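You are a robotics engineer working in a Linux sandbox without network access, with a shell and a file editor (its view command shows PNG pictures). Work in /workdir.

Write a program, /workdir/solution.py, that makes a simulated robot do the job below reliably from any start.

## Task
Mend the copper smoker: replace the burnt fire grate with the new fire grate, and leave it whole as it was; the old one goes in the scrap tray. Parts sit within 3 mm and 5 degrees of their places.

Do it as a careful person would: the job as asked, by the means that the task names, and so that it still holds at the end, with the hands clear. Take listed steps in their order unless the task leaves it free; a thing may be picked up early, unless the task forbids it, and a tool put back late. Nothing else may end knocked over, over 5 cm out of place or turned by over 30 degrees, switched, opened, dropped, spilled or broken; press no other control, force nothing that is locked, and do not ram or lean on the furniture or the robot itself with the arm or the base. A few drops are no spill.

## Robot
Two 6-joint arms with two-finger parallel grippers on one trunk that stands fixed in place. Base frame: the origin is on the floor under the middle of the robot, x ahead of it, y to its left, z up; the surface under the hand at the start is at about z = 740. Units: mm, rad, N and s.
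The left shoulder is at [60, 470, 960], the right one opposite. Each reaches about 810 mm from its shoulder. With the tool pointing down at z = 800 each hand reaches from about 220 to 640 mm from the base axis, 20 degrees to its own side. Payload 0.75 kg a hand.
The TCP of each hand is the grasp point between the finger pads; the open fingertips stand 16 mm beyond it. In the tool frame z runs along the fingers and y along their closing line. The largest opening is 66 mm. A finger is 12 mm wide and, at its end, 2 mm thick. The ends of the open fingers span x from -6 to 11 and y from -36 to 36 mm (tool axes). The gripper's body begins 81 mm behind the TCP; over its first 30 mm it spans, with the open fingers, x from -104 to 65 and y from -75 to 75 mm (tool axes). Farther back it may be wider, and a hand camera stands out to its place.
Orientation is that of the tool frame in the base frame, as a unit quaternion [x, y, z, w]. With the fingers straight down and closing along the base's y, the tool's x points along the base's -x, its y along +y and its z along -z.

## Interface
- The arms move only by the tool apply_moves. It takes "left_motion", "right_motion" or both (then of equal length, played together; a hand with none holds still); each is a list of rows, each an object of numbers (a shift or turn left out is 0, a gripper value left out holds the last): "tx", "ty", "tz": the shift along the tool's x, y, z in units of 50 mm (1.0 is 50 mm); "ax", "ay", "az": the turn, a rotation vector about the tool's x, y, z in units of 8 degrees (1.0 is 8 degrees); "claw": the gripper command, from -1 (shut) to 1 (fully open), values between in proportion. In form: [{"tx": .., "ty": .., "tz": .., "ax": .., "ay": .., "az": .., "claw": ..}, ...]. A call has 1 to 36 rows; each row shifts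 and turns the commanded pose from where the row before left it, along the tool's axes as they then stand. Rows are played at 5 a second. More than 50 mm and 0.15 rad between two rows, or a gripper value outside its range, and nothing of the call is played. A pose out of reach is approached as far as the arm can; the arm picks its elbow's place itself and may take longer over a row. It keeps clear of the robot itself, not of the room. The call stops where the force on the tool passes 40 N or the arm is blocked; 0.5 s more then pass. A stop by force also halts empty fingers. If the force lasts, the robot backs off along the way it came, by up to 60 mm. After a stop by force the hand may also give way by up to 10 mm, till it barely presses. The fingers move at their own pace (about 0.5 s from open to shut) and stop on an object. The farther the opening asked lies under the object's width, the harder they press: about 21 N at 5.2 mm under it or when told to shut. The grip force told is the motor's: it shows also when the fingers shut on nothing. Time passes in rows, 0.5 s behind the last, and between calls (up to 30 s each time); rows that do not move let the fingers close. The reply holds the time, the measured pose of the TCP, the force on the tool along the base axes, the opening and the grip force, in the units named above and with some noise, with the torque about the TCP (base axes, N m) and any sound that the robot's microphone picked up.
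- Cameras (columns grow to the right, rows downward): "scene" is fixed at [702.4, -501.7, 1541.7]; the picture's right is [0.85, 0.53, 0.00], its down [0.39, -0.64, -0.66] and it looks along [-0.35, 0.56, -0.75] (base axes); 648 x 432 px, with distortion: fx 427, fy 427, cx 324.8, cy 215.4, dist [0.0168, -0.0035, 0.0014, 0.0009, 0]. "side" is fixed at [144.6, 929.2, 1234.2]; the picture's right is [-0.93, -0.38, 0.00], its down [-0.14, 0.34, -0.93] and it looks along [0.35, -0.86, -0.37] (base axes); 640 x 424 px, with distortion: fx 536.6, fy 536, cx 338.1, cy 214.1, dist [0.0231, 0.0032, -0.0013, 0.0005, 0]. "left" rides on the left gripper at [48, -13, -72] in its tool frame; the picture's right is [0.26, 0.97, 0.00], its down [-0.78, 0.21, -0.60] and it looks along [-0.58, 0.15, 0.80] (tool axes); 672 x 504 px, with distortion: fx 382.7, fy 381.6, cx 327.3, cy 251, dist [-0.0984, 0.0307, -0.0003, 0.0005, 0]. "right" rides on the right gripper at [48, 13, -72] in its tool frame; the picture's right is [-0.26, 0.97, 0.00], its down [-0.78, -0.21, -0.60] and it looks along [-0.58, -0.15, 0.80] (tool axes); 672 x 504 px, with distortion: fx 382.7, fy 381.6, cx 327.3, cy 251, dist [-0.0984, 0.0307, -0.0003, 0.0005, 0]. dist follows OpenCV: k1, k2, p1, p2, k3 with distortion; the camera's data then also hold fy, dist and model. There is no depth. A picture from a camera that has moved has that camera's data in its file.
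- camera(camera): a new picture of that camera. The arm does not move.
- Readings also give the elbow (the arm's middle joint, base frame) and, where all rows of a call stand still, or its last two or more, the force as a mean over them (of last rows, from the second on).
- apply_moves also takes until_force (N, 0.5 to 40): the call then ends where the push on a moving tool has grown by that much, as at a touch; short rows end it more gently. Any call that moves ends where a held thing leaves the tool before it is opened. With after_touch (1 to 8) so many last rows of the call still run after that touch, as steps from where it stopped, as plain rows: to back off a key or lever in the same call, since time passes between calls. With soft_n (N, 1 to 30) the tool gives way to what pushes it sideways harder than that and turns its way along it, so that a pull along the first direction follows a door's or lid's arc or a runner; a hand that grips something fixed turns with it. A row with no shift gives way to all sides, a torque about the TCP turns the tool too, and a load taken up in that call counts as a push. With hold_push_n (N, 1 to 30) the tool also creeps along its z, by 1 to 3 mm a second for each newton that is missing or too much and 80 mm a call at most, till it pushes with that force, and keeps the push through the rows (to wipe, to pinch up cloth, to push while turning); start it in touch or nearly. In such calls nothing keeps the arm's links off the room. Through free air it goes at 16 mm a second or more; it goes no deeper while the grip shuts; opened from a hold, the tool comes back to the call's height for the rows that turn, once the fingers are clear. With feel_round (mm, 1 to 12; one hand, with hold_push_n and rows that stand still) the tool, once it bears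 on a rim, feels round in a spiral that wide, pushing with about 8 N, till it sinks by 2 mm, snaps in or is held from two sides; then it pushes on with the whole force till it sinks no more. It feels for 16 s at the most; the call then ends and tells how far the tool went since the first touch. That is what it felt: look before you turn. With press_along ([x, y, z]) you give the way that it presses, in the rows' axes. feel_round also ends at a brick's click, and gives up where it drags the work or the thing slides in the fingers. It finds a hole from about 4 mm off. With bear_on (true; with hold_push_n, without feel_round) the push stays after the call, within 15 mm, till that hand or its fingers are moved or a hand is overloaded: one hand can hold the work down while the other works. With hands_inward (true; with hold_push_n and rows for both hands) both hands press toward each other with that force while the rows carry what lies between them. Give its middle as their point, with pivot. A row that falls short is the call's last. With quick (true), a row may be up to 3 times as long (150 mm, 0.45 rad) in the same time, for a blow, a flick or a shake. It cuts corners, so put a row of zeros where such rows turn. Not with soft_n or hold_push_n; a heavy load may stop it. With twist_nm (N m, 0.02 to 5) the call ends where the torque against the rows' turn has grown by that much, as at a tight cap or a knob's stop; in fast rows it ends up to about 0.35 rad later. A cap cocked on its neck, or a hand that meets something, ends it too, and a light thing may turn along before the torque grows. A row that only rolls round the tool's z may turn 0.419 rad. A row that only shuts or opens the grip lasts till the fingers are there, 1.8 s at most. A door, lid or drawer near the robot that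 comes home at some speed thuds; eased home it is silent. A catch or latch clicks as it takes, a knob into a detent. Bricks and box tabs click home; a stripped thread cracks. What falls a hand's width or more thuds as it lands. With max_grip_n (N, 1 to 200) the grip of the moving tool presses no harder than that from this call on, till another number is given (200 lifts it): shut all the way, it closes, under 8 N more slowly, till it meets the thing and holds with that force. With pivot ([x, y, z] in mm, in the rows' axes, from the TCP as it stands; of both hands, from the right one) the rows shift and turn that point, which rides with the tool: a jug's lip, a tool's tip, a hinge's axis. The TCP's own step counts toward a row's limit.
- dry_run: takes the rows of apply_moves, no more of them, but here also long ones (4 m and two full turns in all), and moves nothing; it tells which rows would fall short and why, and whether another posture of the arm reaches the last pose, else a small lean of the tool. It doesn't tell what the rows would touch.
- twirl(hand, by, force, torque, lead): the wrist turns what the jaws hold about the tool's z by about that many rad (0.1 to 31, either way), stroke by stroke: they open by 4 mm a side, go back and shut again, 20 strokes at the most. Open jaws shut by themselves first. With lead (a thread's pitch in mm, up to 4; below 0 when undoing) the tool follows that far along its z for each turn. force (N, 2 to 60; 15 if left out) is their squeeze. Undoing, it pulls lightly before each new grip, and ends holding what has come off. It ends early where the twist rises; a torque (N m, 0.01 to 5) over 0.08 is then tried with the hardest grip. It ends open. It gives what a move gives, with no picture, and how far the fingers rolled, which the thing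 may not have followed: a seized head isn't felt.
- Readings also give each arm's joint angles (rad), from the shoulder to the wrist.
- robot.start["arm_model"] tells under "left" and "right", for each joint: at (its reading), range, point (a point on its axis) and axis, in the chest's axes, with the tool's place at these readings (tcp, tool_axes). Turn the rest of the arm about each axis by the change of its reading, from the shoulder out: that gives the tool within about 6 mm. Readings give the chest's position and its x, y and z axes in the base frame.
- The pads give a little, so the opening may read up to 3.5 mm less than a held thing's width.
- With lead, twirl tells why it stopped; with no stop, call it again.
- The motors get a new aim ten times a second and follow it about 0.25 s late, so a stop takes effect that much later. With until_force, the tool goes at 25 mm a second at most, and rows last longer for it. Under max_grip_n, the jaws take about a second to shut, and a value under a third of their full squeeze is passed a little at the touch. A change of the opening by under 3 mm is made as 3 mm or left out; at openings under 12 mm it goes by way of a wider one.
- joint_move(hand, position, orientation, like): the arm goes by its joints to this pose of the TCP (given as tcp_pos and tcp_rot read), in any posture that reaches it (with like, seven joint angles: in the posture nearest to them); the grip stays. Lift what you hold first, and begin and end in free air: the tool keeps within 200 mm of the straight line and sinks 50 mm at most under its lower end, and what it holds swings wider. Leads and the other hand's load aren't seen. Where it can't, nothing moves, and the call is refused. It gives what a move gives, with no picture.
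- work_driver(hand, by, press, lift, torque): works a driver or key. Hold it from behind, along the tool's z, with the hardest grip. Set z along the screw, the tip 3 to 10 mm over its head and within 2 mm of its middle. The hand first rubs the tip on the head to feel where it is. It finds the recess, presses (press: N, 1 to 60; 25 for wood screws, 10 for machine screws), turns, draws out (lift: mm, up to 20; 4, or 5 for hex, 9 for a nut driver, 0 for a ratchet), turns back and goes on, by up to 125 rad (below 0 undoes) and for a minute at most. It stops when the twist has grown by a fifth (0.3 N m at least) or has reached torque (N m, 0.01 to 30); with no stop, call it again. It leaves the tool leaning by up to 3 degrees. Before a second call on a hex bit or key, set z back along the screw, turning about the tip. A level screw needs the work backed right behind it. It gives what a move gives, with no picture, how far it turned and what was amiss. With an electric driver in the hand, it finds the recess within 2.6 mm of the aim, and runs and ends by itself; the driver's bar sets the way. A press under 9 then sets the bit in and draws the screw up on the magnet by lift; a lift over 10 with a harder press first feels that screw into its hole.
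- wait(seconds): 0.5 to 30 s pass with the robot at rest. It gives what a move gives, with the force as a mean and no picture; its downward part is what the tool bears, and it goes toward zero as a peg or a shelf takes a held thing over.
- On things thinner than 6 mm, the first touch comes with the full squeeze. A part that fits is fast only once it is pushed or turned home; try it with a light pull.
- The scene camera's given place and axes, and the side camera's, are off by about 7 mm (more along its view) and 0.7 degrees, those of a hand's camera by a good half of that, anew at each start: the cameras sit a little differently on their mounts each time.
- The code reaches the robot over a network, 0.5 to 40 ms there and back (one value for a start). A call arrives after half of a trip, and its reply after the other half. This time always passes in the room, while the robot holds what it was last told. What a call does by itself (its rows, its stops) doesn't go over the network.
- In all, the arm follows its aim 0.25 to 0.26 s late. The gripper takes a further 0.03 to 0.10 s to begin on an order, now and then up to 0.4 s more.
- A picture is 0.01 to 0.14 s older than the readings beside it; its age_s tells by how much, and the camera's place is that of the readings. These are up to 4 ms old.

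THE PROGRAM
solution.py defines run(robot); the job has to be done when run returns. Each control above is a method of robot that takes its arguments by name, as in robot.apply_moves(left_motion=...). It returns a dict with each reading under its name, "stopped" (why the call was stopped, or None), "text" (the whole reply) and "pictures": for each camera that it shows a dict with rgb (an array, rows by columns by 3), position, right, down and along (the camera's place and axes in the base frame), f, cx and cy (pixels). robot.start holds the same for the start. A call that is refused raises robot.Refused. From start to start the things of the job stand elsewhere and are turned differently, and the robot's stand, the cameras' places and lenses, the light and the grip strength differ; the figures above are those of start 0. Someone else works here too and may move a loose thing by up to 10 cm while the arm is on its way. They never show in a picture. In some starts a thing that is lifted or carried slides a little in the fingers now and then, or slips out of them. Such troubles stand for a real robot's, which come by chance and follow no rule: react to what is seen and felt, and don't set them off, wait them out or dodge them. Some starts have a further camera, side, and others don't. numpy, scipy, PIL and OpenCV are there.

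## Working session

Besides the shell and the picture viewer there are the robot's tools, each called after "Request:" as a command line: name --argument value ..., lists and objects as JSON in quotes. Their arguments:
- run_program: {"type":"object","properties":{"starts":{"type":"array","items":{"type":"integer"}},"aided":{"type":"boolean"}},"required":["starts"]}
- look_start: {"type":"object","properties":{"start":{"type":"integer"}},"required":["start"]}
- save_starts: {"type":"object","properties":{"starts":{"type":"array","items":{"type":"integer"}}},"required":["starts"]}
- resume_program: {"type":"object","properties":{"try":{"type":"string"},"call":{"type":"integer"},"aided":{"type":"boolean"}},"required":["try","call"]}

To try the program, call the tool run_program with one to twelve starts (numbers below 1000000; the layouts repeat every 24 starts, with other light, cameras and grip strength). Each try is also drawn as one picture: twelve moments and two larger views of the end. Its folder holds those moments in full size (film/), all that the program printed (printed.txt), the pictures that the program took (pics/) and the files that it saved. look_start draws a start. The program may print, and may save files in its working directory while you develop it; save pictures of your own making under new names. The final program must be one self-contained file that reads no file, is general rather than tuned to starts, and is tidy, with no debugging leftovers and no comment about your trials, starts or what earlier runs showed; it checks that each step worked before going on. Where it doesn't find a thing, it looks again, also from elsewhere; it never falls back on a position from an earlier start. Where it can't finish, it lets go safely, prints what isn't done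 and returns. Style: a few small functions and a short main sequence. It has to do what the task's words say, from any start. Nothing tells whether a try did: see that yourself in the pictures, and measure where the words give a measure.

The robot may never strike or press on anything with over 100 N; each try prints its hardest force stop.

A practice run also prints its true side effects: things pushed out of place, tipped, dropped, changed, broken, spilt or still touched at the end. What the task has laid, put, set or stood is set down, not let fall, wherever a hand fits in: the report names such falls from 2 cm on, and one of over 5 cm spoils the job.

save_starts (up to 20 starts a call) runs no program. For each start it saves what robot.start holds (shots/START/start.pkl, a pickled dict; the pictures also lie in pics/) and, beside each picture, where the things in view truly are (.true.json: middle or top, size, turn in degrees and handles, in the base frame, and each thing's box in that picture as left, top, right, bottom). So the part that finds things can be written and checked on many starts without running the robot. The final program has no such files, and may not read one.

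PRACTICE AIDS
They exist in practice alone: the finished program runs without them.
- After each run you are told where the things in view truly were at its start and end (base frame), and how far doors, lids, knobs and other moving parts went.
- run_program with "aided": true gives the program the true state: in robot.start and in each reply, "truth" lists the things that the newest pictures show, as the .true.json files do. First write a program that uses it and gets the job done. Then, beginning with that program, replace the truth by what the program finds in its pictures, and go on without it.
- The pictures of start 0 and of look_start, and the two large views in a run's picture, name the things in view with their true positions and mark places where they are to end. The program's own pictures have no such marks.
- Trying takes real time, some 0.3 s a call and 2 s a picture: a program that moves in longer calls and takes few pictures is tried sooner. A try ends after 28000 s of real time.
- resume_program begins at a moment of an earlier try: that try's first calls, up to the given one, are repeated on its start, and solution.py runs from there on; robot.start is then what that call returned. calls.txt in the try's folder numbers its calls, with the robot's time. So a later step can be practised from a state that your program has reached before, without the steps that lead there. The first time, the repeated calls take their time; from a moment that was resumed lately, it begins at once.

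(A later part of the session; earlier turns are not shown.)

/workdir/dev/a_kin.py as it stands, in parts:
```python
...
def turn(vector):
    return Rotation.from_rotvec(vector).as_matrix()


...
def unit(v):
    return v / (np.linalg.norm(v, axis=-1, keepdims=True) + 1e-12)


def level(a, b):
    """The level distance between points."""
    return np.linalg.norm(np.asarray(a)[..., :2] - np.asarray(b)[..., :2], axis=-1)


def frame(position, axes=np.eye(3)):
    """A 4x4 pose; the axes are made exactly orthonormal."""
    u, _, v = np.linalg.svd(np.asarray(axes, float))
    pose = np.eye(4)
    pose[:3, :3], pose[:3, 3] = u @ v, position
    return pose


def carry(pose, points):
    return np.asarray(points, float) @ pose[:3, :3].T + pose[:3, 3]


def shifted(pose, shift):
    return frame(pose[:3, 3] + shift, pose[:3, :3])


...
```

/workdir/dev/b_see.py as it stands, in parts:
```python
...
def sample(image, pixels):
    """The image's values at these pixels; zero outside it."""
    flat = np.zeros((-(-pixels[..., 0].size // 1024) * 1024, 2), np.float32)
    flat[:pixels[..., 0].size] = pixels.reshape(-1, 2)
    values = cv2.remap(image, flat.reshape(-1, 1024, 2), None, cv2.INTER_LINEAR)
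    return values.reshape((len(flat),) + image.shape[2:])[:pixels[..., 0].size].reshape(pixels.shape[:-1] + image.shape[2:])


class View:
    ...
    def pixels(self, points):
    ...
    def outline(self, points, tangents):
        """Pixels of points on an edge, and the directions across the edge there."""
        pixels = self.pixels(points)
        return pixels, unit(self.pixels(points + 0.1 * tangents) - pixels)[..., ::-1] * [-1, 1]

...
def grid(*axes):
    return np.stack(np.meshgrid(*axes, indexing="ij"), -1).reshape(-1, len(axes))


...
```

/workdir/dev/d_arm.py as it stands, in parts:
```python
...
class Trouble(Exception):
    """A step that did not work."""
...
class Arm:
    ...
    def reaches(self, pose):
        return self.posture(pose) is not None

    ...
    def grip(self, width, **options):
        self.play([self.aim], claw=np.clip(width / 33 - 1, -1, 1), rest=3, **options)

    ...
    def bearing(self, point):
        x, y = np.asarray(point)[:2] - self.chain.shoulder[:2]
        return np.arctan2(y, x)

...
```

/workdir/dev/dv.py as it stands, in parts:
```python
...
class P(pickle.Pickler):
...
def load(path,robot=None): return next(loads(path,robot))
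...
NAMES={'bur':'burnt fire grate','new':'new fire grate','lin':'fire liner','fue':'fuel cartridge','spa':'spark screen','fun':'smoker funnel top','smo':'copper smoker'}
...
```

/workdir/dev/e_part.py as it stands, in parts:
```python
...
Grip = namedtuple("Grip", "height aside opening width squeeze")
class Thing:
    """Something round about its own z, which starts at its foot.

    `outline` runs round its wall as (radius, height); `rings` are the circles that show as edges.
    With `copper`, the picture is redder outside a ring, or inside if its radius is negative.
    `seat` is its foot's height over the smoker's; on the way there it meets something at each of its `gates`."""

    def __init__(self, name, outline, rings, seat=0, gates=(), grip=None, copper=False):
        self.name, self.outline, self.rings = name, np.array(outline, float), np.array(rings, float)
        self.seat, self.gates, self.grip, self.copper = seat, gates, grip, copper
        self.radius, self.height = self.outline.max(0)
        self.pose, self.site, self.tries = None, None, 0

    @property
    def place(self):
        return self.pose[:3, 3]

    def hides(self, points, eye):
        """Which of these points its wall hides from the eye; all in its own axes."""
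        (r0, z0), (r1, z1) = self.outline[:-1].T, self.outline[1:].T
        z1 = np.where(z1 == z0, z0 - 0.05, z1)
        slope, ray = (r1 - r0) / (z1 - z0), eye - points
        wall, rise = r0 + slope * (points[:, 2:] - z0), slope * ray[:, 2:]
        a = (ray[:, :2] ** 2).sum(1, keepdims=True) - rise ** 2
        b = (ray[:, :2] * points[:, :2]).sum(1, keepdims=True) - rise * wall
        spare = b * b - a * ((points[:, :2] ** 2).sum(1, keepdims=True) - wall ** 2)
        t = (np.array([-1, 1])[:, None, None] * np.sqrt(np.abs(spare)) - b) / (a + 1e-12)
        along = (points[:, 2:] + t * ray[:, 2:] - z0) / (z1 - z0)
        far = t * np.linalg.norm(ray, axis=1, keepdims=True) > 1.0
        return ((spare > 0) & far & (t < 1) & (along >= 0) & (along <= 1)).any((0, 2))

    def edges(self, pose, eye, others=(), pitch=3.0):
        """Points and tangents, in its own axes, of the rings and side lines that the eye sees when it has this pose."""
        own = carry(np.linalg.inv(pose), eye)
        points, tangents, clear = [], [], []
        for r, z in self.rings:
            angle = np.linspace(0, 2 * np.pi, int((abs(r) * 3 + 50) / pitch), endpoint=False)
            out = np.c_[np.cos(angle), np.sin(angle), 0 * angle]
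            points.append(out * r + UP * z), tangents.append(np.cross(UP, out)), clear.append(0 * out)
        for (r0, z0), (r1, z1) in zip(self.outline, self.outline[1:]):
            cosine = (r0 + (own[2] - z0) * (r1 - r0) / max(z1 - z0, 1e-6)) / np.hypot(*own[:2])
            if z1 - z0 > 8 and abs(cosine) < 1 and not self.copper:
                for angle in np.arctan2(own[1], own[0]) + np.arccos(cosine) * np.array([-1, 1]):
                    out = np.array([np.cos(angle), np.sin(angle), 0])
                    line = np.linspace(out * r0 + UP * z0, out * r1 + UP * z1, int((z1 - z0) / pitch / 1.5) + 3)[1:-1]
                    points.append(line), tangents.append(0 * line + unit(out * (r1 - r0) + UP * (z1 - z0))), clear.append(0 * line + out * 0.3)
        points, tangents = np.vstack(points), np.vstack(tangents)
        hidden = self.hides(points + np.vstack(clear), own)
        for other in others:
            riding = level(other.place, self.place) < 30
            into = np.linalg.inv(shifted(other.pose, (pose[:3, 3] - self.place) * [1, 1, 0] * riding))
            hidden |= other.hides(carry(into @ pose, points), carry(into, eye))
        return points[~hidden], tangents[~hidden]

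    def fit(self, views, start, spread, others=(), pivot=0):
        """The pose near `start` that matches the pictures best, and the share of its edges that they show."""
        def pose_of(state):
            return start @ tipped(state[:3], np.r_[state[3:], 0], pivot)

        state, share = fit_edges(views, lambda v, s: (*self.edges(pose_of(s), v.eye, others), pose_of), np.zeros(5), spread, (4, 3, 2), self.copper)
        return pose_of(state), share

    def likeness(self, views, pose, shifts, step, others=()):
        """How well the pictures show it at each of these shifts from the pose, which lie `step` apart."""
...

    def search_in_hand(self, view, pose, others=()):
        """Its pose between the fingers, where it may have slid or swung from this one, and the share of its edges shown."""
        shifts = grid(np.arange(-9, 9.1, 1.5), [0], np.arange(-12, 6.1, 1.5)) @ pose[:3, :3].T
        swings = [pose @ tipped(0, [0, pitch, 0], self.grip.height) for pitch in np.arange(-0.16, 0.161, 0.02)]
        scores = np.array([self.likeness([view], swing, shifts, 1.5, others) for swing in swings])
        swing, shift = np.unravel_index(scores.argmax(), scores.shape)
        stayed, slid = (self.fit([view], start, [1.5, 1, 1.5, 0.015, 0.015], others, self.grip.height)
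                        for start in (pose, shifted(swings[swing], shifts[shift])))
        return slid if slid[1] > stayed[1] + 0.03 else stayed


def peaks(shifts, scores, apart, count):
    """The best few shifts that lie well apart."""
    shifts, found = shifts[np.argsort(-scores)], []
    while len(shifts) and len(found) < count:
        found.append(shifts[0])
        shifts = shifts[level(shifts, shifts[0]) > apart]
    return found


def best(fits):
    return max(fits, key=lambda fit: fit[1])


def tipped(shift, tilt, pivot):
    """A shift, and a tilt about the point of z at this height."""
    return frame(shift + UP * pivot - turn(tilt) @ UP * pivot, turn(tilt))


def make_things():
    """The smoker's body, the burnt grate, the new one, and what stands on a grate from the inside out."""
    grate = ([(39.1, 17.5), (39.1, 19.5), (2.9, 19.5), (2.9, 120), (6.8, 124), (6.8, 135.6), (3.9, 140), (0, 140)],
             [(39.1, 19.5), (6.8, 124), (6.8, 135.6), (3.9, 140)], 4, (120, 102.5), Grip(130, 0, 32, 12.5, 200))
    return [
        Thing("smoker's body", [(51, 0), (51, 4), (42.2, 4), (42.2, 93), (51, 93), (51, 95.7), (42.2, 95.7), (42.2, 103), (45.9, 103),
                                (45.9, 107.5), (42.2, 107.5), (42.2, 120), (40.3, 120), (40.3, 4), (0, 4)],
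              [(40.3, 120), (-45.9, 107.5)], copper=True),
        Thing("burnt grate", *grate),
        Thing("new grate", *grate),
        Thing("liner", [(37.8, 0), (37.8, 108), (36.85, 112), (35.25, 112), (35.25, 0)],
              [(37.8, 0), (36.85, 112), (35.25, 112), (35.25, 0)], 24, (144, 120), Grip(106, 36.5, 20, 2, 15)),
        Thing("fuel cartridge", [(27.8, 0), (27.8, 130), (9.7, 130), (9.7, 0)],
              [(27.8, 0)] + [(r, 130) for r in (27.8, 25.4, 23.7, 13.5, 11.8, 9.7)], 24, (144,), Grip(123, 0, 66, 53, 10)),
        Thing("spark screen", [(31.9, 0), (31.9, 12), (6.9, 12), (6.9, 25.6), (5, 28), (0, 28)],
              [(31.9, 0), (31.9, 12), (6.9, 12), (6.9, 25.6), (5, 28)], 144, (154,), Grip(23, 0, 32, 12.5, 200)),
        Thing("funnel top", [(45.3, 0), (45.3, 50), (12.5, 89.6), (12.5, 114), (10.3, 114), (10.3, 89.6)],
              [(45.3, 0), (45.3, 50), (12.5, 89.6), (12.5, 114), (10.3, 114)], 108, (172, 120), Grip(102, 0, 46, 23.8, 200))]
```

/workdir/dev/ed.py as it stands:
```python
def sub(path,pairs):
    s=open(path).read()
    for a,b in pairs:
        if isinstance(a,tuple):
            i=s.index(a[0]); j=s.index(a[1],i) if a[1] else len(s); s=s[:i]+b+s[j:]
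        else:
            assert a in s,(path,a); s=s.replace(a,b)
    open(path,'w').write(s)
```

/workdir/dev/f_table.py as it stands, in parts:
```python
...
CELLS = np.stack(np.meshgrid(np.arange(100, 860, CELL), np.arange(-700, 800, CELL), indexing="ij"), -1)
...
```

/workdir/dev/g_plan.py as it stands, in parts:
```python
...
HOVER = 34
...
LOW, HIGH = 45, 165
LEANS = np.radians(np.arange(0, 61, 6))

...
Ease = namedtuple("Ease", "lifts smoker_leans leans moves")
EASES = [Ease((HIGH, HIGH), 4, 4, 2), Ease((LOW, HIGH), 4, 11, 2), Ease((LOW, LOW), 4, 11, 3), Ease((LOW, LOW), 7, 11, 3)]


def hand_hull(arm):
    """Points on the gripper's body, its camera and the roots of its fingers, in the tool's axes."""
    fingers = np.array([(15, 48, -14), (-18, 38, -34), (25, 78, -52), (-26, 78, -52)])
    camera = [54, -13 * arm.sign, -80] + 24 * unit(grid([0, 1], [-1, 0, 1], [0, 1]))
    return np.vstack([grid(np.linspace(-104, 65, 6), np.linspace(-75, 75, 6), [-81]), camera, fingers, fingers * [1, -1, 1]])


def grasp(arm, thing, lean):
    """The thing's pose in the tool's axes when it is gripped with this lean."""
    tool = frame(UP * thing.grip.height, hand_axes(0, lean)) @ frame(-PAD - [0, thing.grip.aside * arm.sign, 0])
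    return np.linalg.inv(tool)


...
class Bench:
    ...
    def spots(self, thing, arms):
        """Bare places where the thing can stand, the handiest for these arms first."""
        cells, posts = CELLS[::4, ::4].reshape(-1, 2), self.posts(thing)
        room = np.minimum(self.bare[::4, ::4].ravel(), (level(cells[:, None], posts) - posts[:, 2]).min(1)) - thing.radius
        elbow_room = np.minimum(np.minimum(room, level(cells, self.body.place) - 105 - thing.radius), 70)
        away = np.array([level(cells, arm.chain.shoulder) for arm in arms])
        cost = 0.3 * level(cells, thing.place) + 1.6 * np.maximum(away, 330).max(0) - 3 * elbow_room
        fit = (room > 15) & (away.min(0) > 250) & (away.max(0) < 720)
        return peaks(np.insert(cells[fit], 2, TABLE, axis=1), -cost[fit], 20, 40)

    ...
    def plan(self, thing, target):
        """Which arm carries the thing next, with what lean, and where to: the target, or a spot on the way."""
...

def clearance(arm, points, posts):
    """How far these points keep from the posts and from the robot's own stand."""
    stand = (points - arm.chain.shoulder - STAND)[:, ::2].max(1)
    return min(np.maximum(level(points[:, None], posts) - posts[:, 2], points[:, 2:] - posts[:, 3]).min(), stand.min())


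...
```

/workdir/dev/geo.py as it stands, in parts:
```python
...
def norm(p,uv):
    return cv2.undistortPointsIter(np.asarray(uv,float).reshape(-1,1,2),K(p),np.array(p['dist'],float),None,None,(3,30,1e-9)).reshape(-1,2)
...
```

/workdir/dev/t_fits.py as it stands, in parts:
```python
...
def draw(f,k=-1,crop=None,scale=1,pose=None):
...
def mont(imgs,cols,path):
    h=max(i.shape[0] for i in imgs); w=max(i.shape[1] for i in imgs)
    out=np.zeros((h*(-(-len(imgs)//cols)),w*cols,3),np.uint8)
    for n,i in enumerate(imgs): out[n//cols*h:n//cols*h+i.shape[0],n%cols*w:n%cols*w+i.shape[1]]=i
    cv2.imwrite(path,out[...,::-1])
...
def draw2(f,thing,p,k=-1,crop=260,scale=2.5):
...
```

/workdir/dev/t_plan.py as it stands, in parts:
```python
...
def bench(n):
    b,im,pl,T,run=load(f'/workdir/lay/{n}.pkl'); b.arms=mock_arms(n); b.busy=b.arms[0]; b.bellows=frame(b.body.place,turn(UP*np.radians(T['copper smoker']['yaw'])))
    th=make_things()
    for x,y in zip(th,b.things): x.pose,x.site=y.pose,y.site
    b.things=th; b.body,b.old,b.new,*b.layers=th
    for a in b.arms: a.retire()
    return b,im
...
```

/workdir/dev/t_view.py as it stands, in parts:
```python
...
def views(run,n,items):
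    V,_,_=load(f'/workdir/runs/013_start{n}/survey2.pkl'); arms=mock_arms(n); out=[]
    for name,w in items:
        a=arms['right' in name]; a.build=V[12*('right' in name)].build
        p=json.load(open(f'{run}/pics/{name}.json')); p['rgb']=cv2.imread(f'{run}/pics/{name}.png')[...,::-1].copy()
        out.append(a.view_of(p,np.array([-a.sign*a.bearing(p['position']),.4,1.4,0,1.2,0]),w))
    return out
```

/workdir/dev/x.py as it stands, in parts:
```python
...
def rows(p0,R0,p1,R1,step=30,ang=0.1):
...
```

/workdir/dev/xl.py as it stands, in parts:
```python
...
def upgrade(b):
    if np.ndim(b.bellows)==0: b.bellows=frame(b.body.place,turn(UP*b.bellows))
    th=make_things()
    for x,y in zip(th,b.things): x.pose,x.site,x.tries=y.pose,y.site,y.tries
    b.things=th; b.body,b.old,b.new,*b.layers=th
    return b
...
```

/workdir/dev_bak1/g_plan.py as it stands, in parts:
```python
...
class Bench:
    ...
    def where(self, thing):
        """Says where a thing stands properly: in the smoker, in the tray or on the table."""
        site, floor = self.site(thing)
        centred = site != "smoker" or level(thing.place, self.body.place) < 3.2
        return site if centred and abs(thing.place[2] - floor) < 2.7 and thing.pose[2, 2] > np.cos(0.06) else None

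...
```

```bash
cd /workdir
cat > /tmp/e.py <<'E'
from ed import sub
sub('/workdir/dev/e_part.py',[
('''    `seat` is its foot's height over the smoker's; on the way there it meets something at each of its `gates`."""''',
'''    `seat` is its foot's height over the smoker's; on the way there it meets something at each of its `gates`.
    Fallen over, it comes to rest with one of its `tilts`, in degrees."""'''),
('seat=0, gates=(), grip=None, copper=False):','seat=0, gates=(), grip=None, tilts=(), copper=False):'),
('self.seat, self.gates, self.grip, self.copper = seat, gates, grip, copper','self.seat, self.gates, self.grip, self.tilts, self.copper = seat, gates, grip, tilts, copper'),
('''    def hides(self, points, eye):''','''    @property
    def middle(self):
        return carry(self.pose, UP * self.height / 2)

    def hides(self, points, eye):'''),
(('    def search_in_hand','\n\ndef peaks'),'''    def likeliest(self, views, poses, shifts, step, others=()):
        """The one of these poses, shifted by one of these shifts, that the pictures show best."""
        scores = np.array([self.likeness(views, pose, shifts, step, others) for pose in poses])
        pose, shift = np.unravel_index(scores.argmax(), scores.shape)
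        return shifted(poses[pose], shifts[shift])

    def search_in_hand(self, view, pose, others=(), swings=np.arange(-0.16, 0.161, 0.02)):
        """Its pose between the fingers, where it may have slid or swung from this one, and the share of its edges shown."""
        shifts = grid(np.arange(-9, 9.1, 1.5), [0], np.arange(-12, 6.1, 1.5)) @ pose[:3, :3].T
        likeliest = self.likeliest([view], [pose @ tipped(0, [0, swing, 0], self.grip.height) for swing in swings], shifts, 1.5, others)
        stayed, slid = (self.fit([view], start, [1.5, 1, 1.5, 0.015, 0.015], others, self.grip.height) for start in (pose, likeliest))
        return slid if slid[1] > stayed[1] + 0.03 else stayed

    def lying(self, place, tilt, heading):
        """Its pose when it lies on the table with its middle over this place and its head that way."""
        axes = turn(UP * heading) @ turn([0, tilt, 0])
        lowest = (self.outline @ [-np.sin(tilt), np.cos(tilt)]).min()
        return frame([*(place[:2] - axes[:2, 2] * self.height / 2), TABLE - lowest], axes)

    def search_lying(self, views, pose, others=()):
        """Looks for it close to this lying pose, from which it may have rolled a little."""
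        for step in (3.5, 1.2):
            around = np.arange(-3, 4) * step
            turned = [pose @ tipped(0, pose[2, :3] * angle, self.height / 2) for angle in around / 50]
            pose = self.likeliest(views, turned, grid(around, around, [0]), step, others)
        return self.fit(views, pose, [1, 2, 2, 0.03, 0.015], others, self.height / 2)

    def search_fallen(self, views, place, reach, others=()):
        """Looks for it lying in any way within a wide `reach` (x, y) of this place."""
        shifts = grid(np.arange(-reach[0], reach[0] + 1, 8), np.arange(-reach[1], reach[1] + 1, 8), [0])
        for other in others:
            shifts = shifts[level(shifts + place, other.middle) > 45]
        poses = [self.lying(place, *np.radians(angles)) for angles in product(self.tilts, range(0, 360, 15))]
        scores = np.array([self.likeness(views[::2], pose, shifts, 8) for pose in poses])
        starts = peaks(np.c_[shifts[:, :2], np.arange(len(shifts))], scores.max(0), 15, 8)
        return best(self.search_lying(views, shifted(poses[scores[:, k].argmax()], shifts[k]), others) for k in np.int32(starts)[:, 2])
'''),
('Grip(130, 0, 32, 12.5, 200))','Grip(130, 0, 32, 12.5, 200), [105.5])'),
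('Grip(106, 36.5, 20, 2, 15))','Grip(106, 36.5, 20, 2, 15), [90])'),
('Grip(123, 0, 66, 53, 10))','Grip(123, 0, 66, 53, 10), [90])'),
('Grip(102, 0, 46, 23.8, 200))','Grip(102, 0, 46, 23.8, 200), [117, 90])'),
])
E
./py /tmp/e.py; cat > dev/t_ly.py <<'E'
from xl import *
from t_fits import *
ims=[]
for arg in sys.argv[2:]:
    run,k=arg.split(':'); V,b,T=load(f'/workdir/runs/{run}/lying.pkl'); upgrade(b); th=next(t for t in b.things if t.name[:3]==k)
    tr=next(v for n,v in T.items() if NAMES[k].split()[-1] in n and (k not in('new','bur') or k in n))
    place=np.r_[np.array(tr['centre'][:2])+[60,-70],TABLE]; th.pose=frame([0,0,0]); others=[t for t in b.things if t is not th and t.site!='lost']
    t0=time.time(); pose,share=th.search_fallen(V,place,(200,200),others); th.pose=pose
    print(arg,tr['centre'],tr['tilt'],th.middle.round(),np.degrees(np.arccos(pose[2,2])).round(),round(share,2),round(time.time()-t0),flush=True)
    vs=sorted(V,key=lambda v:-sample(v.free,v.pixels(carry(pose,grid([-30,30],[-30,30],[0,60,120])))).sum()+np.linalg.norm(v.eye-th.middle)/100)[:3]
    ims+=[draw(('ly',th,pose,share,[v],others,0),crop=240,scale=1.5) for v in vs]
mont(ims,3,f'/workdir/v/{sys.argv[1]}.png')
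E
cd dev; (../py t_ly.py m1 039_start62:fun 040_start57:lin > /tmp/o1 2>&1 &  ../py t_ly.py m2 041_start59:lin 041_start59:fue 042_start61:fue > /tmp/o2 2>&1; wait); cat /tmp/o1 /tmp/o2; cd ..; python3 -c "
import cv2,numpy as np
a,b=cv2.imread('v/m1.png'),cv2.imread('v/m2.png'); a=np.vstack([a,np.zeros_like(b)[:b.shape[0]-a.shape[0]]]); cv2.imwrite('v/m1.png',np.hstack([a,b]))"
```

```text
039_start62:fun [428.0, 251.0, 777.0] 118 [430. 251. 777.] 117.0 0.7 103
040_start57:lin [432.0, 642.0, 778.0] 90 [434. 640. 778.] 90.0 0.87 24
041_start59:lin [431.0, 634.0, 778.0] 90 [435. 629. 779.] 90.0 0.82 28
041_start59:fue [207.0, 350.0, 767.0] 90 [240. 408. 768.] 92.0 0.42 31
042_start61:fue [326.0, 695.0, 767.0] 90 [327. 696. 768.] 90.0 0.62 25
```

View /workdir/v/m1.png

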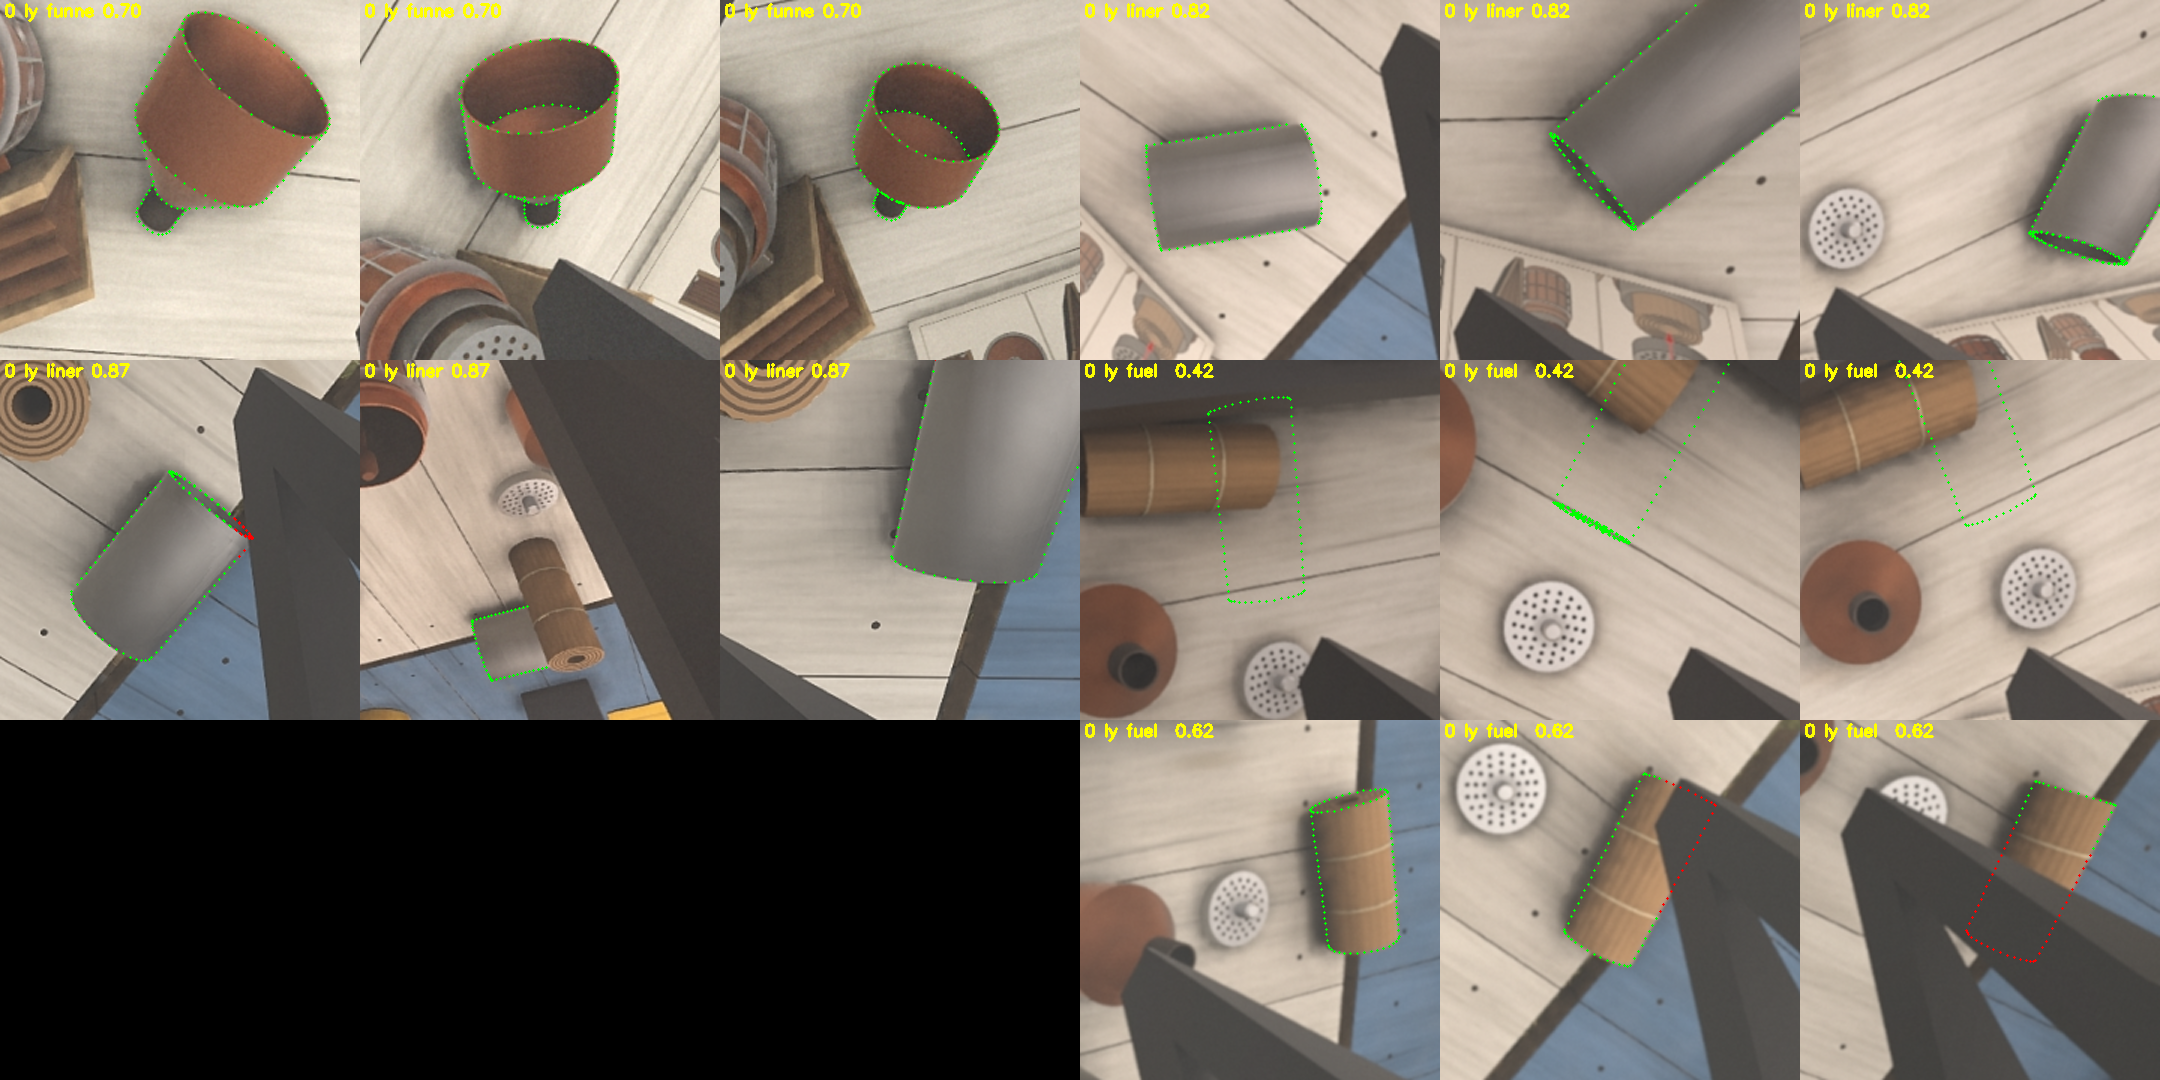

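```bash
cd /workdir; cat > /tmp/e.py <<'E'
from ed import sub
sub('/workdir/dev/e_part.py',[
('''        for r, z in self.rings:
            angle =''','''        for r, z in self.rings:
            if abs(own[2] - z) < 0.3 * np.hypot(*own[:2]) and r < self.rings[self.rings[:, 1] == z, 0].max():
                continue
            angle ='''),
])
E
./py /tmp/e.py; cat > /tmp/a.py <<'E'
from xl import *
from t_fits import *
V,b,T=load(f'/workdir/runs/041_start59/lying.pkl'); upgrade(b); th=b.layers[1]; th.pose=frame([0,0,0]); others=[t for t in b.things if t is not th and t.site!='lost']
R=[th.search_lying(V,th.lying(np.array([210,348,740.]),np.pi/2,np.radians(h)),others) for h in (70,85,100,250,265,280)]
print([(carry(p,UP*65).round(),round(np.degrees(np.arctan2(p[1,2],p[0,2]))),round(s,2)) for p,s in R]); pose,share=best(R); th.pose=pose
vs=sorted(V,key=lambda v:-sample(v.free,v.pixels(carry(pose,grid([-30,30],[-30,30],[0,60,120])))).sum()+np.linalg.norm(v.eye-th.middle)/100)[:8]
mont([draw2(('ly',th,pose,share,[v],others,0),th,pose,crop=240,scale=2) for v in vs],4,'/workdir/v/m1.png')
E
./py /tmp/a.py; cd dev; ../py t_ly.py m2 041_start59:fue
```

```text
[(array([214., 348., 768.]), 84, np.float64(0.47)), (array([214., 348., 768.]), 84, np.float64(0.47)), (array([214., 348., 768.]), 84, np.float64(0.47)), (array([209., 348., 768.]), -96, np.float64(0.58)), (array([214., 347., 767.]), -96, np.float64(0.41)), (array([214., 347., 767.]), -96, np.float64(0.4))]
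041_start59:fue [207.0, 350.0, 767.0] 90 [214. 348. 768.] 90.0 0.46 28
```

View /workdir/v/m1.png

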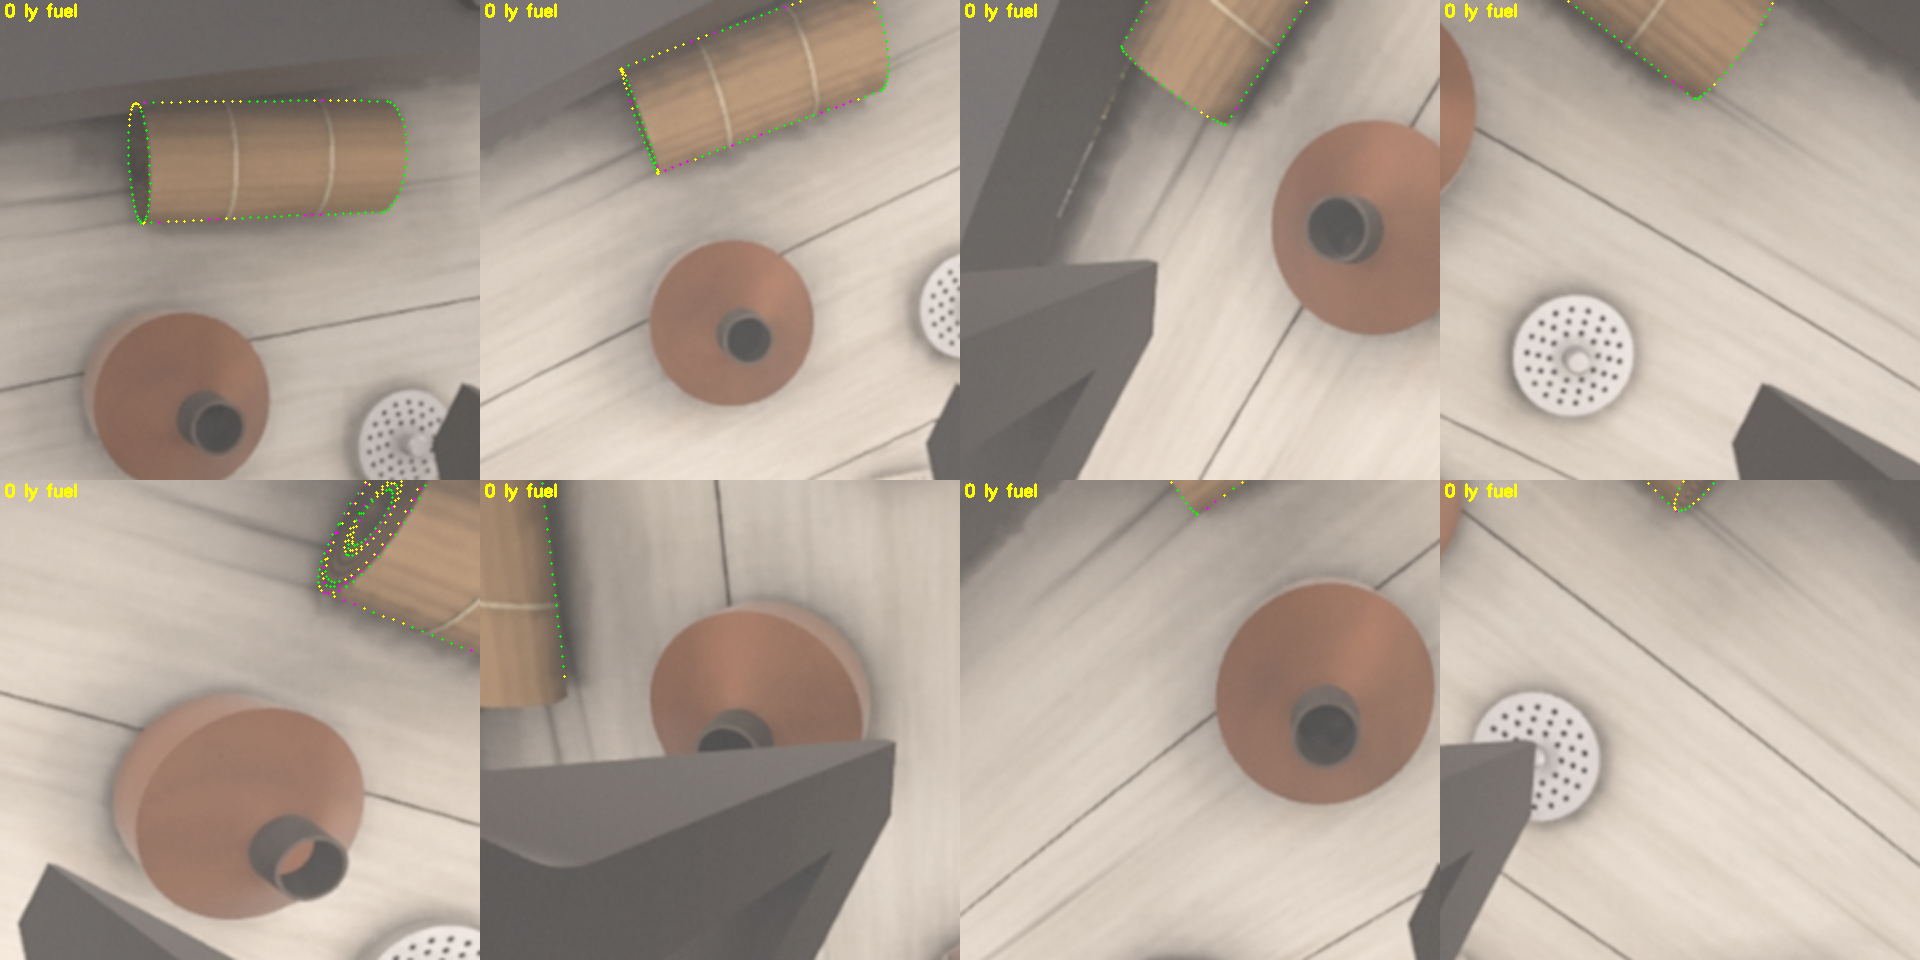

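```bash
cd /workdir; cat > /tmp/e.py <<'E'
from ed import sub
sub('/workdir/dev/e_part.py',[
('''        return self.fit(views, pose, [1, 2, 2, 0.03, 0.015], others, self.height / 2)
''','''        return best(self.fit(views, shifted(pose, pose[:3, 1] * aside), [1, 2, 2, 0.03, 0.015], others, self.height / 2) for aside in range(-6, 7, 2))
'''),
('''    def edges(self, pose''','''    def distance(self, points):
        """How far these points, in its own axes, lie outside it."""
        here, a, b = np.c_[level(points, [0, 0]), points[:, 2]][:, None], self.outline[:-1], self.outline[1:]
        along = np.clip(((here - a) * (b - a)).sum(2) / ((b - a) ** 2).sum(1), 0, 1)
        walls = (here[..., 1] > a[:, 1]) & (here[..., 1] < b[:, 1]) & (here[..., 0] < np.maximum(a, b)[:, 0].T * 0 + a[:, 0] + (b - a)[:, 0] * along)
        return np.linalg.norm(a + (b - a) * along[..., None] - here, axis=2).min(1) * np.where(walls.any(1), -1, 1)

    def edges(self, pose'''),
])
sub('/workdir/dev/g_plan.py',[
(('def hand_hull(arm)','def grasp('),'''def hand_hull(arm, opening=66):
    """Points on the gripper's body, its camera and the roots of its fingers, in the tool's axes."""
    fingers = np.array([(15, 15, -14), (-10, 3, -10), (-18, 5, -34), (25, 45, -52), (-26, 45, -52)]) + [0, opening / 2, 0]
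    camera = [54, -13 * arm.sign, -80] + 24 * unit(grid([0, 1], [-1, 0, 1], [0, 1]))
    return np.vstack([grid(np.linspace(-104, 65, 6), np.linspace(-75, 75, 6), [-81]), camera, fingers, fingers * [1, -1, 1]])


'''),
('''

def clearance(''','''

def pinches(bench, arm, thing):
    """Ways to take a lying thing by its head, each as its merit, the hand's pose and the hold, without regard to reach."""
    hull, tips = hand_hull(arm, thing.grip.opening), grid([-1, 9], np.array([-0.5, 0.5]) * (thing.grip.opening + 5), [16])
    posts, tilt = bench.posts(thing), np.degrees(np.arccos(thing.pose[2, 2]))
    for way, slant, spin in product((-1, 1), range(0, 65, 8), range(-36, 37, 9)):
        if thing.grip.aside and tilt - slant > 50:
            continue
        hold = grasp(arm, thing, way * np.radians(tilt - slant))
        lying = thing.pose @ frame(0, turn(UP * np.radians(spin + 90 - 90 * way)))
        hand = lying @ np.linalg.inv(hold)
        shallow = max(TABLE + 1.5 - carry(hand, tips)[:, 2].min(), 0) / -hand[2, 2]
        hand = shifted(hand, -hand[:3, 2] * shallow)
        body, whole = (np.vstack([carry(hand, points - UP * back) for back in (0, HOVER / 2, HOVER)]) for points in (hull, np.vstack([hull, tips])))
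        room = min(clearance(arm, whole, posts), body[:, 2].min() - TABLE, thing.distance(carry(np.linalg.inv(thing.pose), body)).min() + 2)
        if room > 2 and shallow < 5.5:
            yield 3 * min(room, 12) - abs(slant - 32) / 2 - abs(spin) / 2 - 2 * shallow - 5 * way, hand, np.linalg.inv(hand) @ lying


def raising(bench, thing):
    """The arm, the hand's pose and the hold with which a lying thing is best lifted by its head."""
    ways = [(merit, arm, hand, hold) for arm in bench.arms for merit, hand, hold in pinches(bench, arm, thing)]
    for _, arm, hand, hold in sorted(ways, key=lambda way: -way[0]):
        if all(arm.reaches(shifted(hand, shift)) for shift in (0, -HOVER * hand[:3, 2], UP * (thing.height + 20))):
            return arm, hand, hold
    raise Trouble(f"no hand can get at the fallen {thing.name}")


def clearance('''),
])
E
./py /tmp/e.py; cat > dev/t_mc3.py <<'E'
from t_plan import *
from collections import Counter
C=Counter(); rows=[]
for seed in range(int(sys.argv[1]),int(sys.argv[2])):
    r=np.random.default_rng(seed); b,_=bench(seed%24)
    for t in b.layers[::-1]:
        arm,lean,goal=b.plan(t,'table'); t.pose=frame(goal); t.site='table'
    for th in (b.new,b.layers[0],b.layers[1],b.layers[3]):
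      keep=th.pose
      for rep in range(4):
        for _ in range(200):
            src=keep[:3,3] if th is not b.new else b.spots(th,b.arms)[0]
            p=src+(b.body.place-src)*max(0,r.uniform(-1,1)); h=r.uniform(0,2*np.pi); p=p+turn(UP*h)@[r.uniform(50,130),r.normal(0,30),0]
            th.pose=th.lying(p,np.radians(th.tilts[0]),h); P=b.posts(th); mine=np.array([(*q[:2],rr) for rr,q in zip(th.outline[:,0],carry(th.pose,th.outline[:,1:]*UP))]+[(*th.middle[:2],th.radius*(th is not b.new))])
            c=((th.middle[:2]-CELLS[0,0])//4).astype(int)
            if (level(mine[:,None],P)-P[:,2]-mine[:,2:]*.7).min()>0 and min(c)>0 and c[1]<375 and (b.bare[c[0],c[1]]>0) and (mine[:,0]-mine[:,2]).min()>175: break
        n=sum(1 for a in b.arms for _ in pinches(b,a,th))
        try: arm,hand,hold=raising(b,th); res='ok'; info=f'{arm.side[0]} slant{np.degrees(np.arccos(-hand[2,2])):.0f} lam{np.degrees(np.arctan2(-hold[0,2],-hold[2,2])):.0f}'
        except Trouble: res='reach' if n else 'room'; info=''
        C[th.name[:3],res]+=1; rows.append((th.name[:3],res,th.middle[:2].round(),round(np.degrees((h-b.arms[0].bearing(th.middle)+np.pi)%(2*np.pi)-np.pi)),round(level(th.middle,b.arms[0].chain.shoulder)),n,info))
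      th.pose=keep
for x in rows: print(*x)
print(sorted(C.items()))
E
cd dev; (timeout 550 ../py t_mc3.py 0 8 > /tmp/o1 2>&1 &  timeout 550 ../py t_mc3.py 8 16 > /tmp/o2 2>&1; wait); tail -n1 /tmp/o1 /tmp/o2; grep -hv " ok " /tmp/o1 /tmp/o2 | sort | head -80
```

```text
==> /tmp/o1 <==
[(('fue', 'ok'), 22), (('fue', 'room'), 10), (('fun', 'ok'), 20), (('fun', 'reach'), 1), (('fun', 'room'), 11), (('lin', 'ok'), 5), (('lin', 'reach'), 9), (('lin', 'room'), 18), (('new', 'ok'), 14), (('new', 'reach'), 1), (('new', 'room'), 17)]

==> /tmp/o2 <==
[(('fue', 'ok'), 27), (('fue', 'room'), 5), (('fun', 'ok'), 21), (('fun', 'reach'), 2), (('fun', 'room'), 9), (('lin', 'ok'), 9), (('lin', 'reach'), 9), (('lin', 'room'), 14), (('new', 'ok'), 20), (('new', 'reach'), 3), (('new', 'room'), 9)]
  try: arm,hand,hold=raising(b,th); res='ok'; info=f'{arm.side[0]} slant{np.degrees(np.arccos(-hand[2,2])):.0f} lam{np.degrees(np.arctan2(-hold[0,2],-hold[2,2])):.0f}'
/workdir/dev/t_mc3.py:18: RuntimeWarning: invalid value encountered in arccos
[(('fue', 'ok'), 22), (('fue', 'room'), 10), (('fun', 'ok'), 20), (('fun', 'reach'), 1), (('fun', 'room'), 11), (('lin', 'ok'), 5), (('lin', 'reach'), 9), (('lin', 'room'), 18), (('new', 'ok'), 14), (('new', 'reach'), 1), (('new', 'room'), 17)]
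[(('fue', 'ok'), 27), (('fue', 'room'), 5), (('fun', 'ok'), 21), (('fun', 'reach'), 2), (('fun', 'room'), 9), (('lin', 'ok'), 9), (('lin', 'reach'), 9), (('lin', 'room'), 14), (('new', 'ok'), 20), (('new', 'reach'), 3), (('new', 'room'), 9)]
fue room [232. 345.] 144 213 0 
fue room [252. 138.] -76 383 0 
fue room [256. 400.] 158 208 0 
fue room [257. 241.] -48 302 0 
fue room [262. 392.] -98 217 0 
fue room [270. 304.] 180 268 0 
fue room [273. 247.] -60 309 0 
fue room [278. 226.] -133 327 0 
fue room [281. 614.] 143 264 0 
fue room [283. 228.] -91 330 0 
fue room [284. 208.] -35 344 0 
fue room [325. 229.] 168 358 0 
fue room [326. 458.] -39 266 0 
fue room [366. 224.] 93 392 0 
fue room [408. 249.] -38 412 0 
fun reach [272. 401.] 170 223 1 
fun reach [273. 287.] -159 280 1 
fun reach [435. 255.] 11 432 4 
fun room [237. 339.] -169 220 0 
fun room [238. 352.] -137 214 0 
fun room [245. 448.] 160 187 0 
fun room [246. 282.] -112 264 0 
fun room [257. 490.] 170 199 0 
fun room [280. 389.] -146 234 0 
fun room [287. 261.] -131 309 0 
fun room [307. 448.] 131 248 0 
fun room [314. 190.] -179 378 0 
fun room [318. 250.] -75 339 0 
fun room [335. 289.] -72 329 0 
fun room [335. 408.] -65 282 0 
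fun room [349. 198.] -25 398 0 
fun room [359. 267.] -99 361 0 
fun room [365. 218.] -33 396 0 
fun room [391. 259.] -24 393 0 
fun room [413. 217.] -17 434 0 
fun room [420. 159.] -34 476 0 
fun room [439. 260.] -20 433 0 
fun room [499. 287.] 28 476 0 
lin reach [243. 105.] -9 408 3 
lin reach [264.  74.] -37 446 6 
lin reach [270. 518.] 88 215 6 
lin reach [314. 243.] 24 341 2 
lin reach [314. 263.] 24 328 11 
lin reach [345. 293.] 50 336 6 
lin reach [362. 702.] 31 381 30 
lin reach [367. 213.] -13 401 11 
lin reach [382. 147.] 54 456 3 
lin reach [389. 314.] 46 365 2 
lin reach [433. 630.] -20 406 30 
lin reach [435. 177.] -12 476 30 
lin reach [439. 490.] 30 380 30 
lin reach [449. 567.] -54 400 3 
lin reach [457. 664.] 2 442 30 
lin reach [477. 595.] 51 435 30 
lin reach [519. 554.] 3 467 30 
lin reach [520. 561.] -11 469 30 
lin room [226. 138.] -29 371 0 
lin room [229. 134.] -28 376 0 
lin room [235. 388.] 134 194 0 
lin room [241. 284.] 159 259 0 
lin room [243. 228.] 167 304 0 
lin room [246. 215.] -29 316 0 
lin room [246. 591.] -144 222 0 
lin room [246. 691.] 66 289 0 
lin room [247. 187.] -178 339 0 
lin room [253. 284.] 162 268 0 
lin room [256. 213.] 169 322 0 
lin room [257. 115.] -48 407 0 
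lin room [265. 592.] 84 239 0 
lin room [268.  66.] -101 455 0 
lin room [268. 159.] -50 374 0 
lin room [268. 681.] 120 297 0 
lin room [273. 622.] 80 262 0 
lin room [274. 224.] -169 326 0 
lin room [275. 194.] -146 350 0 
lin room [280. 479.] -113 221 0 
```

```bash
cd /workdir; cat > /tmp/e.py <<'E'
from ed import sub
sub('/workdir/dev/g_plan.py',[
(('        elbow_room = ','        fit = (room > 15)'),'''        elbow_room = np.minimum(room, level(cells, self.body.place) - 105 - thing.radius)
        away = np.array([level(cells, arm.chain.shoulder) for arm in arms])
        cost = 0.3 * level(cells, thing.place) + 1.6 * np.maximum(away, 440).max(0) - np.interp(elbow_room, [-50, 55, 110], [0, 315, 400])
'''),
('LEANS = np.radians(np.arange(0, 61, 6))','LEANS = np.radians([0, 6, 12, 18, 24, 30, 36, -12, 42, 48, -24, 54, 60, -36])'),
('Ease((LOW, HIGH), 4, 11, 2), Ease((LOW, LOW), 4, 11, 3), Ease((LOW, LOW), 7, 11, 3)','Ease((LOW, HIGH), 4, 14, 2), Ease((LOW, LOW), 4, 14, 3), Ease((LOW, LOW), 8, 14, 3)'),
('''    for way, slant, spin in product((-1, 1), range(0, 65, 8), range(-36, 37, 9)):
''','''    for end, way, slant, spin in product(range(1 + thing.even), (-1, 1), range(0, 65, 8), range(-36, 37, 9)):
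'''),
('''        lying = thing.pose @ frame(0, turn(UP * np.radians(spin + 90 - 90 * way)))
''','''        lying = (thing.reversed if end else thing.pose) @ frame(0, turn(UP * np.radians(spin + 90 - 90 * way)))
'''),
('- 2 * shallow - 5 * way, hand','- 2 * shallow - 5 * way - 100 * end, hand'),
])
sub('/workdir/dev/e_part.py',[
('''    def hides(self, points, eye):''','''    @property
    def reversed(self):
        """Its pose if head and foot change places."""
        return self.pose @ tipped(0, [np.pi, 0, 0], self.height / 2)

    def hides(self, points, eye):'''),
('''        self.radius, self.height = self.outline.max(0)
''','''        self.radius, self.height = self.outline.max(0)
        self.even = list(tilts) == [90]
'''),
("np.maximum(a, b)[:, 0].T * 0 + ",""),
])
sub('/workdir/dev/t_mc3.py',[("except Trouble: res='reach' if n else 'room'; info=''","""except Trouble:
            res='reach' if n else 'room'; info=''
            for o in b.layers:
                if o is not th:
                    k=o.pose; o.pose=frame([0,0,0])
                    try: raising(b,th); res='ok2'
                    except Trouble: pass
                    o.pose=k"""),("np.arccos(-hand[2,2])","np.arccos(min(1,-hand[2,2]))")])
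E
./py /tmp/e.py; cd dev; (timeout 570 ../py t_mc3.py 0 8 > /tmp/o1 2>&1 &  timeout 570 ../py t_mc3.py 8 16 > /tmp/o2 2>&1; wait); tail -qn1 /tmp/o1 /tmp/o2; grep -hv " ok" /tmp/o1 /tmp/o2 | grep -v "^\[" | sort | cut -c1-40 | paste - - - | head -80;  ../py t_plan.py m1 0 1 2 3 4 5 12 16 22 | sed -E 's/(spa|fue|lin):l0\^[0-9]+ //g'
```

```text
[(('fue', 'ok'), 32), (('fun', 'ok'), 17), (('fun', 'ok2'), 6), (('fun', 'reach'), 3), (('fun', 'room'), 6), (('lin', 'ok'), 19), (('lin', 'ok2'), 6), (('lin', 'reach'), 1), (('lin', 'room'), 6), (('new', 'ok'), 16), (('new', 'reach'), 2), (('new', 'room'), 14)]
[(('fue', 'ok'), 31), (('fue', 'ok2'), 1), (('fun', 'ok'), 21), (('fun', 'ok2'), 2), (('fun', 'reach'), 1), (('fun', 'room'), 8), (('lin', 'ok'), 23), (('lin', 'ok2'), 4), (('lin', 'reach'), 2), (('lin', 'room'), 3), (('new', 'ok'), 18), (('new', 'ok2'), 2), (('new', 'reach'), 3), (('new', 'room'), 9)]
fun reach [276. 435.] 169 219 1 	fun reach [449. 381.] 9 398 4 	fun reach [504. 367.] 0 456 38 
fun reach [514. 375.] -5 464 12 	fun room [246. 278.] -125 268 0 	fun room [251. 427.] -154 196 0 
fun room [252. 328.] -123 239 0 	fun room [266. 418.] 156 213 0 	fun room [268. 298.] -119 270 0 
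fun room [269. 519.] 137 214 0 	fun room [275. 318.] -157 263 0 	fun room [312. 373.] -84 270 0 
fun room [336. 319.] -72 315 0 	fun room [384. 272.] -50 380 0 	fun room [389. 296.] -55 373 0 
fun room [400. 348.] 61 361 0 	fun room [402. 338.] -63 367 0 	fun room [502. 239.] 17 499 0 
lin reach [256. 152.] 175 373 4 	lin reach [421. 160.] -115 476 3 	lin reach [440. 149.] -10 497 34 
lin room [275. 141.] -141 394 0 	lin room [296. 256.] -134 319 0 	lin room [297. 252.] 18 322 0 
lin room [302. 278.] 152 309 0 	lin room [330. 259.] 20 343 0 	lin room [335. 223.] -98 370 0 
lin room [361. 325.] 43 335 0 	lin room [379. 171.] 46 437 0 	lin room [465. 307.] 42 436 0 
new reach [323. 134.] -140 427 2 	new reach [413.  73.] -4 531 42 	new reach [423.  27.] 30 573 36 
new reach [431.  49.] 91 561 12 	new reach [457.  -7.] 20 620 4 	new room [ 233. -186.] -26 678 0 
new room [211. -81.] -31 572 0 	new room [217. -84.] -45 576 0 	new room [220. 115.] -176 389 0 
new room [243.  69.] -171 441 0 	new room [247. 105.] -113 410 0 	new room [248.  15.] -132 492 0 
new room [253.  39.] -98 472 0 	new room [259. -67.] -15 573 0 	new room [266. 130.] -163 397 0 
new room [268. 113.] 158 413 0 	new room [271.  44.] 170 475 0 	new room [276.   8.] 164 510 0 
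new room [290.  48.] -154 480 0 	new room [310.  31.] 98 505 0 	new room [311.  -3.] 41 536 0 
new room [336.  50.] 129 503 0 	new room [339.  82.] 151 477 0 	new room [363.  71.] 102 500 0 
new room [382.   3.] 66 567 0 	new room [382.  26.] 65 548 0 	new room [395. 144.] 42 468 0 
new room [448. -45.] 33 645 0 		
0 True fun:l0^202 bur:l6^150 bur:r0^64 new:l42^165 new:l0^150 fun:l0^187  4.2
1 True fun:l0^202 bur:l0^165 bur:r0^64 new:l0^150 fun:l0^202  2.5
2 True fun:l0^202 bur:l0^150 bur:r0^64 new:l18^150 fun:l0^187  2.0
3 True fun:l0^202 bur:l0^150 bur:r0^154 new:r0^45 new:l0^150 fun:l0^187  3.8
4 True fun:l0^202 bur:l0^150 bur:r0^64 new:r18^45 new:l18^150 fun:l0^202  4.0
5 True fun:l0^202 bur:l6^150 bur:r0^64 new:l0^150 fun:l0^202  2.7
12 True fun:l0^202 bur:l18^150 bur:r6^64 new:l42^75 new:l0^150 fun:l0^202  5.0
16 True fun:l0^202 bur:l12^150 bur:r0^64 new:r24^45 new:l18^150 fun:l0^187  3.8
22 True fun:l0^202 bur:l0^150 bur:r0^64 new:r30^150 new:l0^150 fun:l0^187  6.0
```

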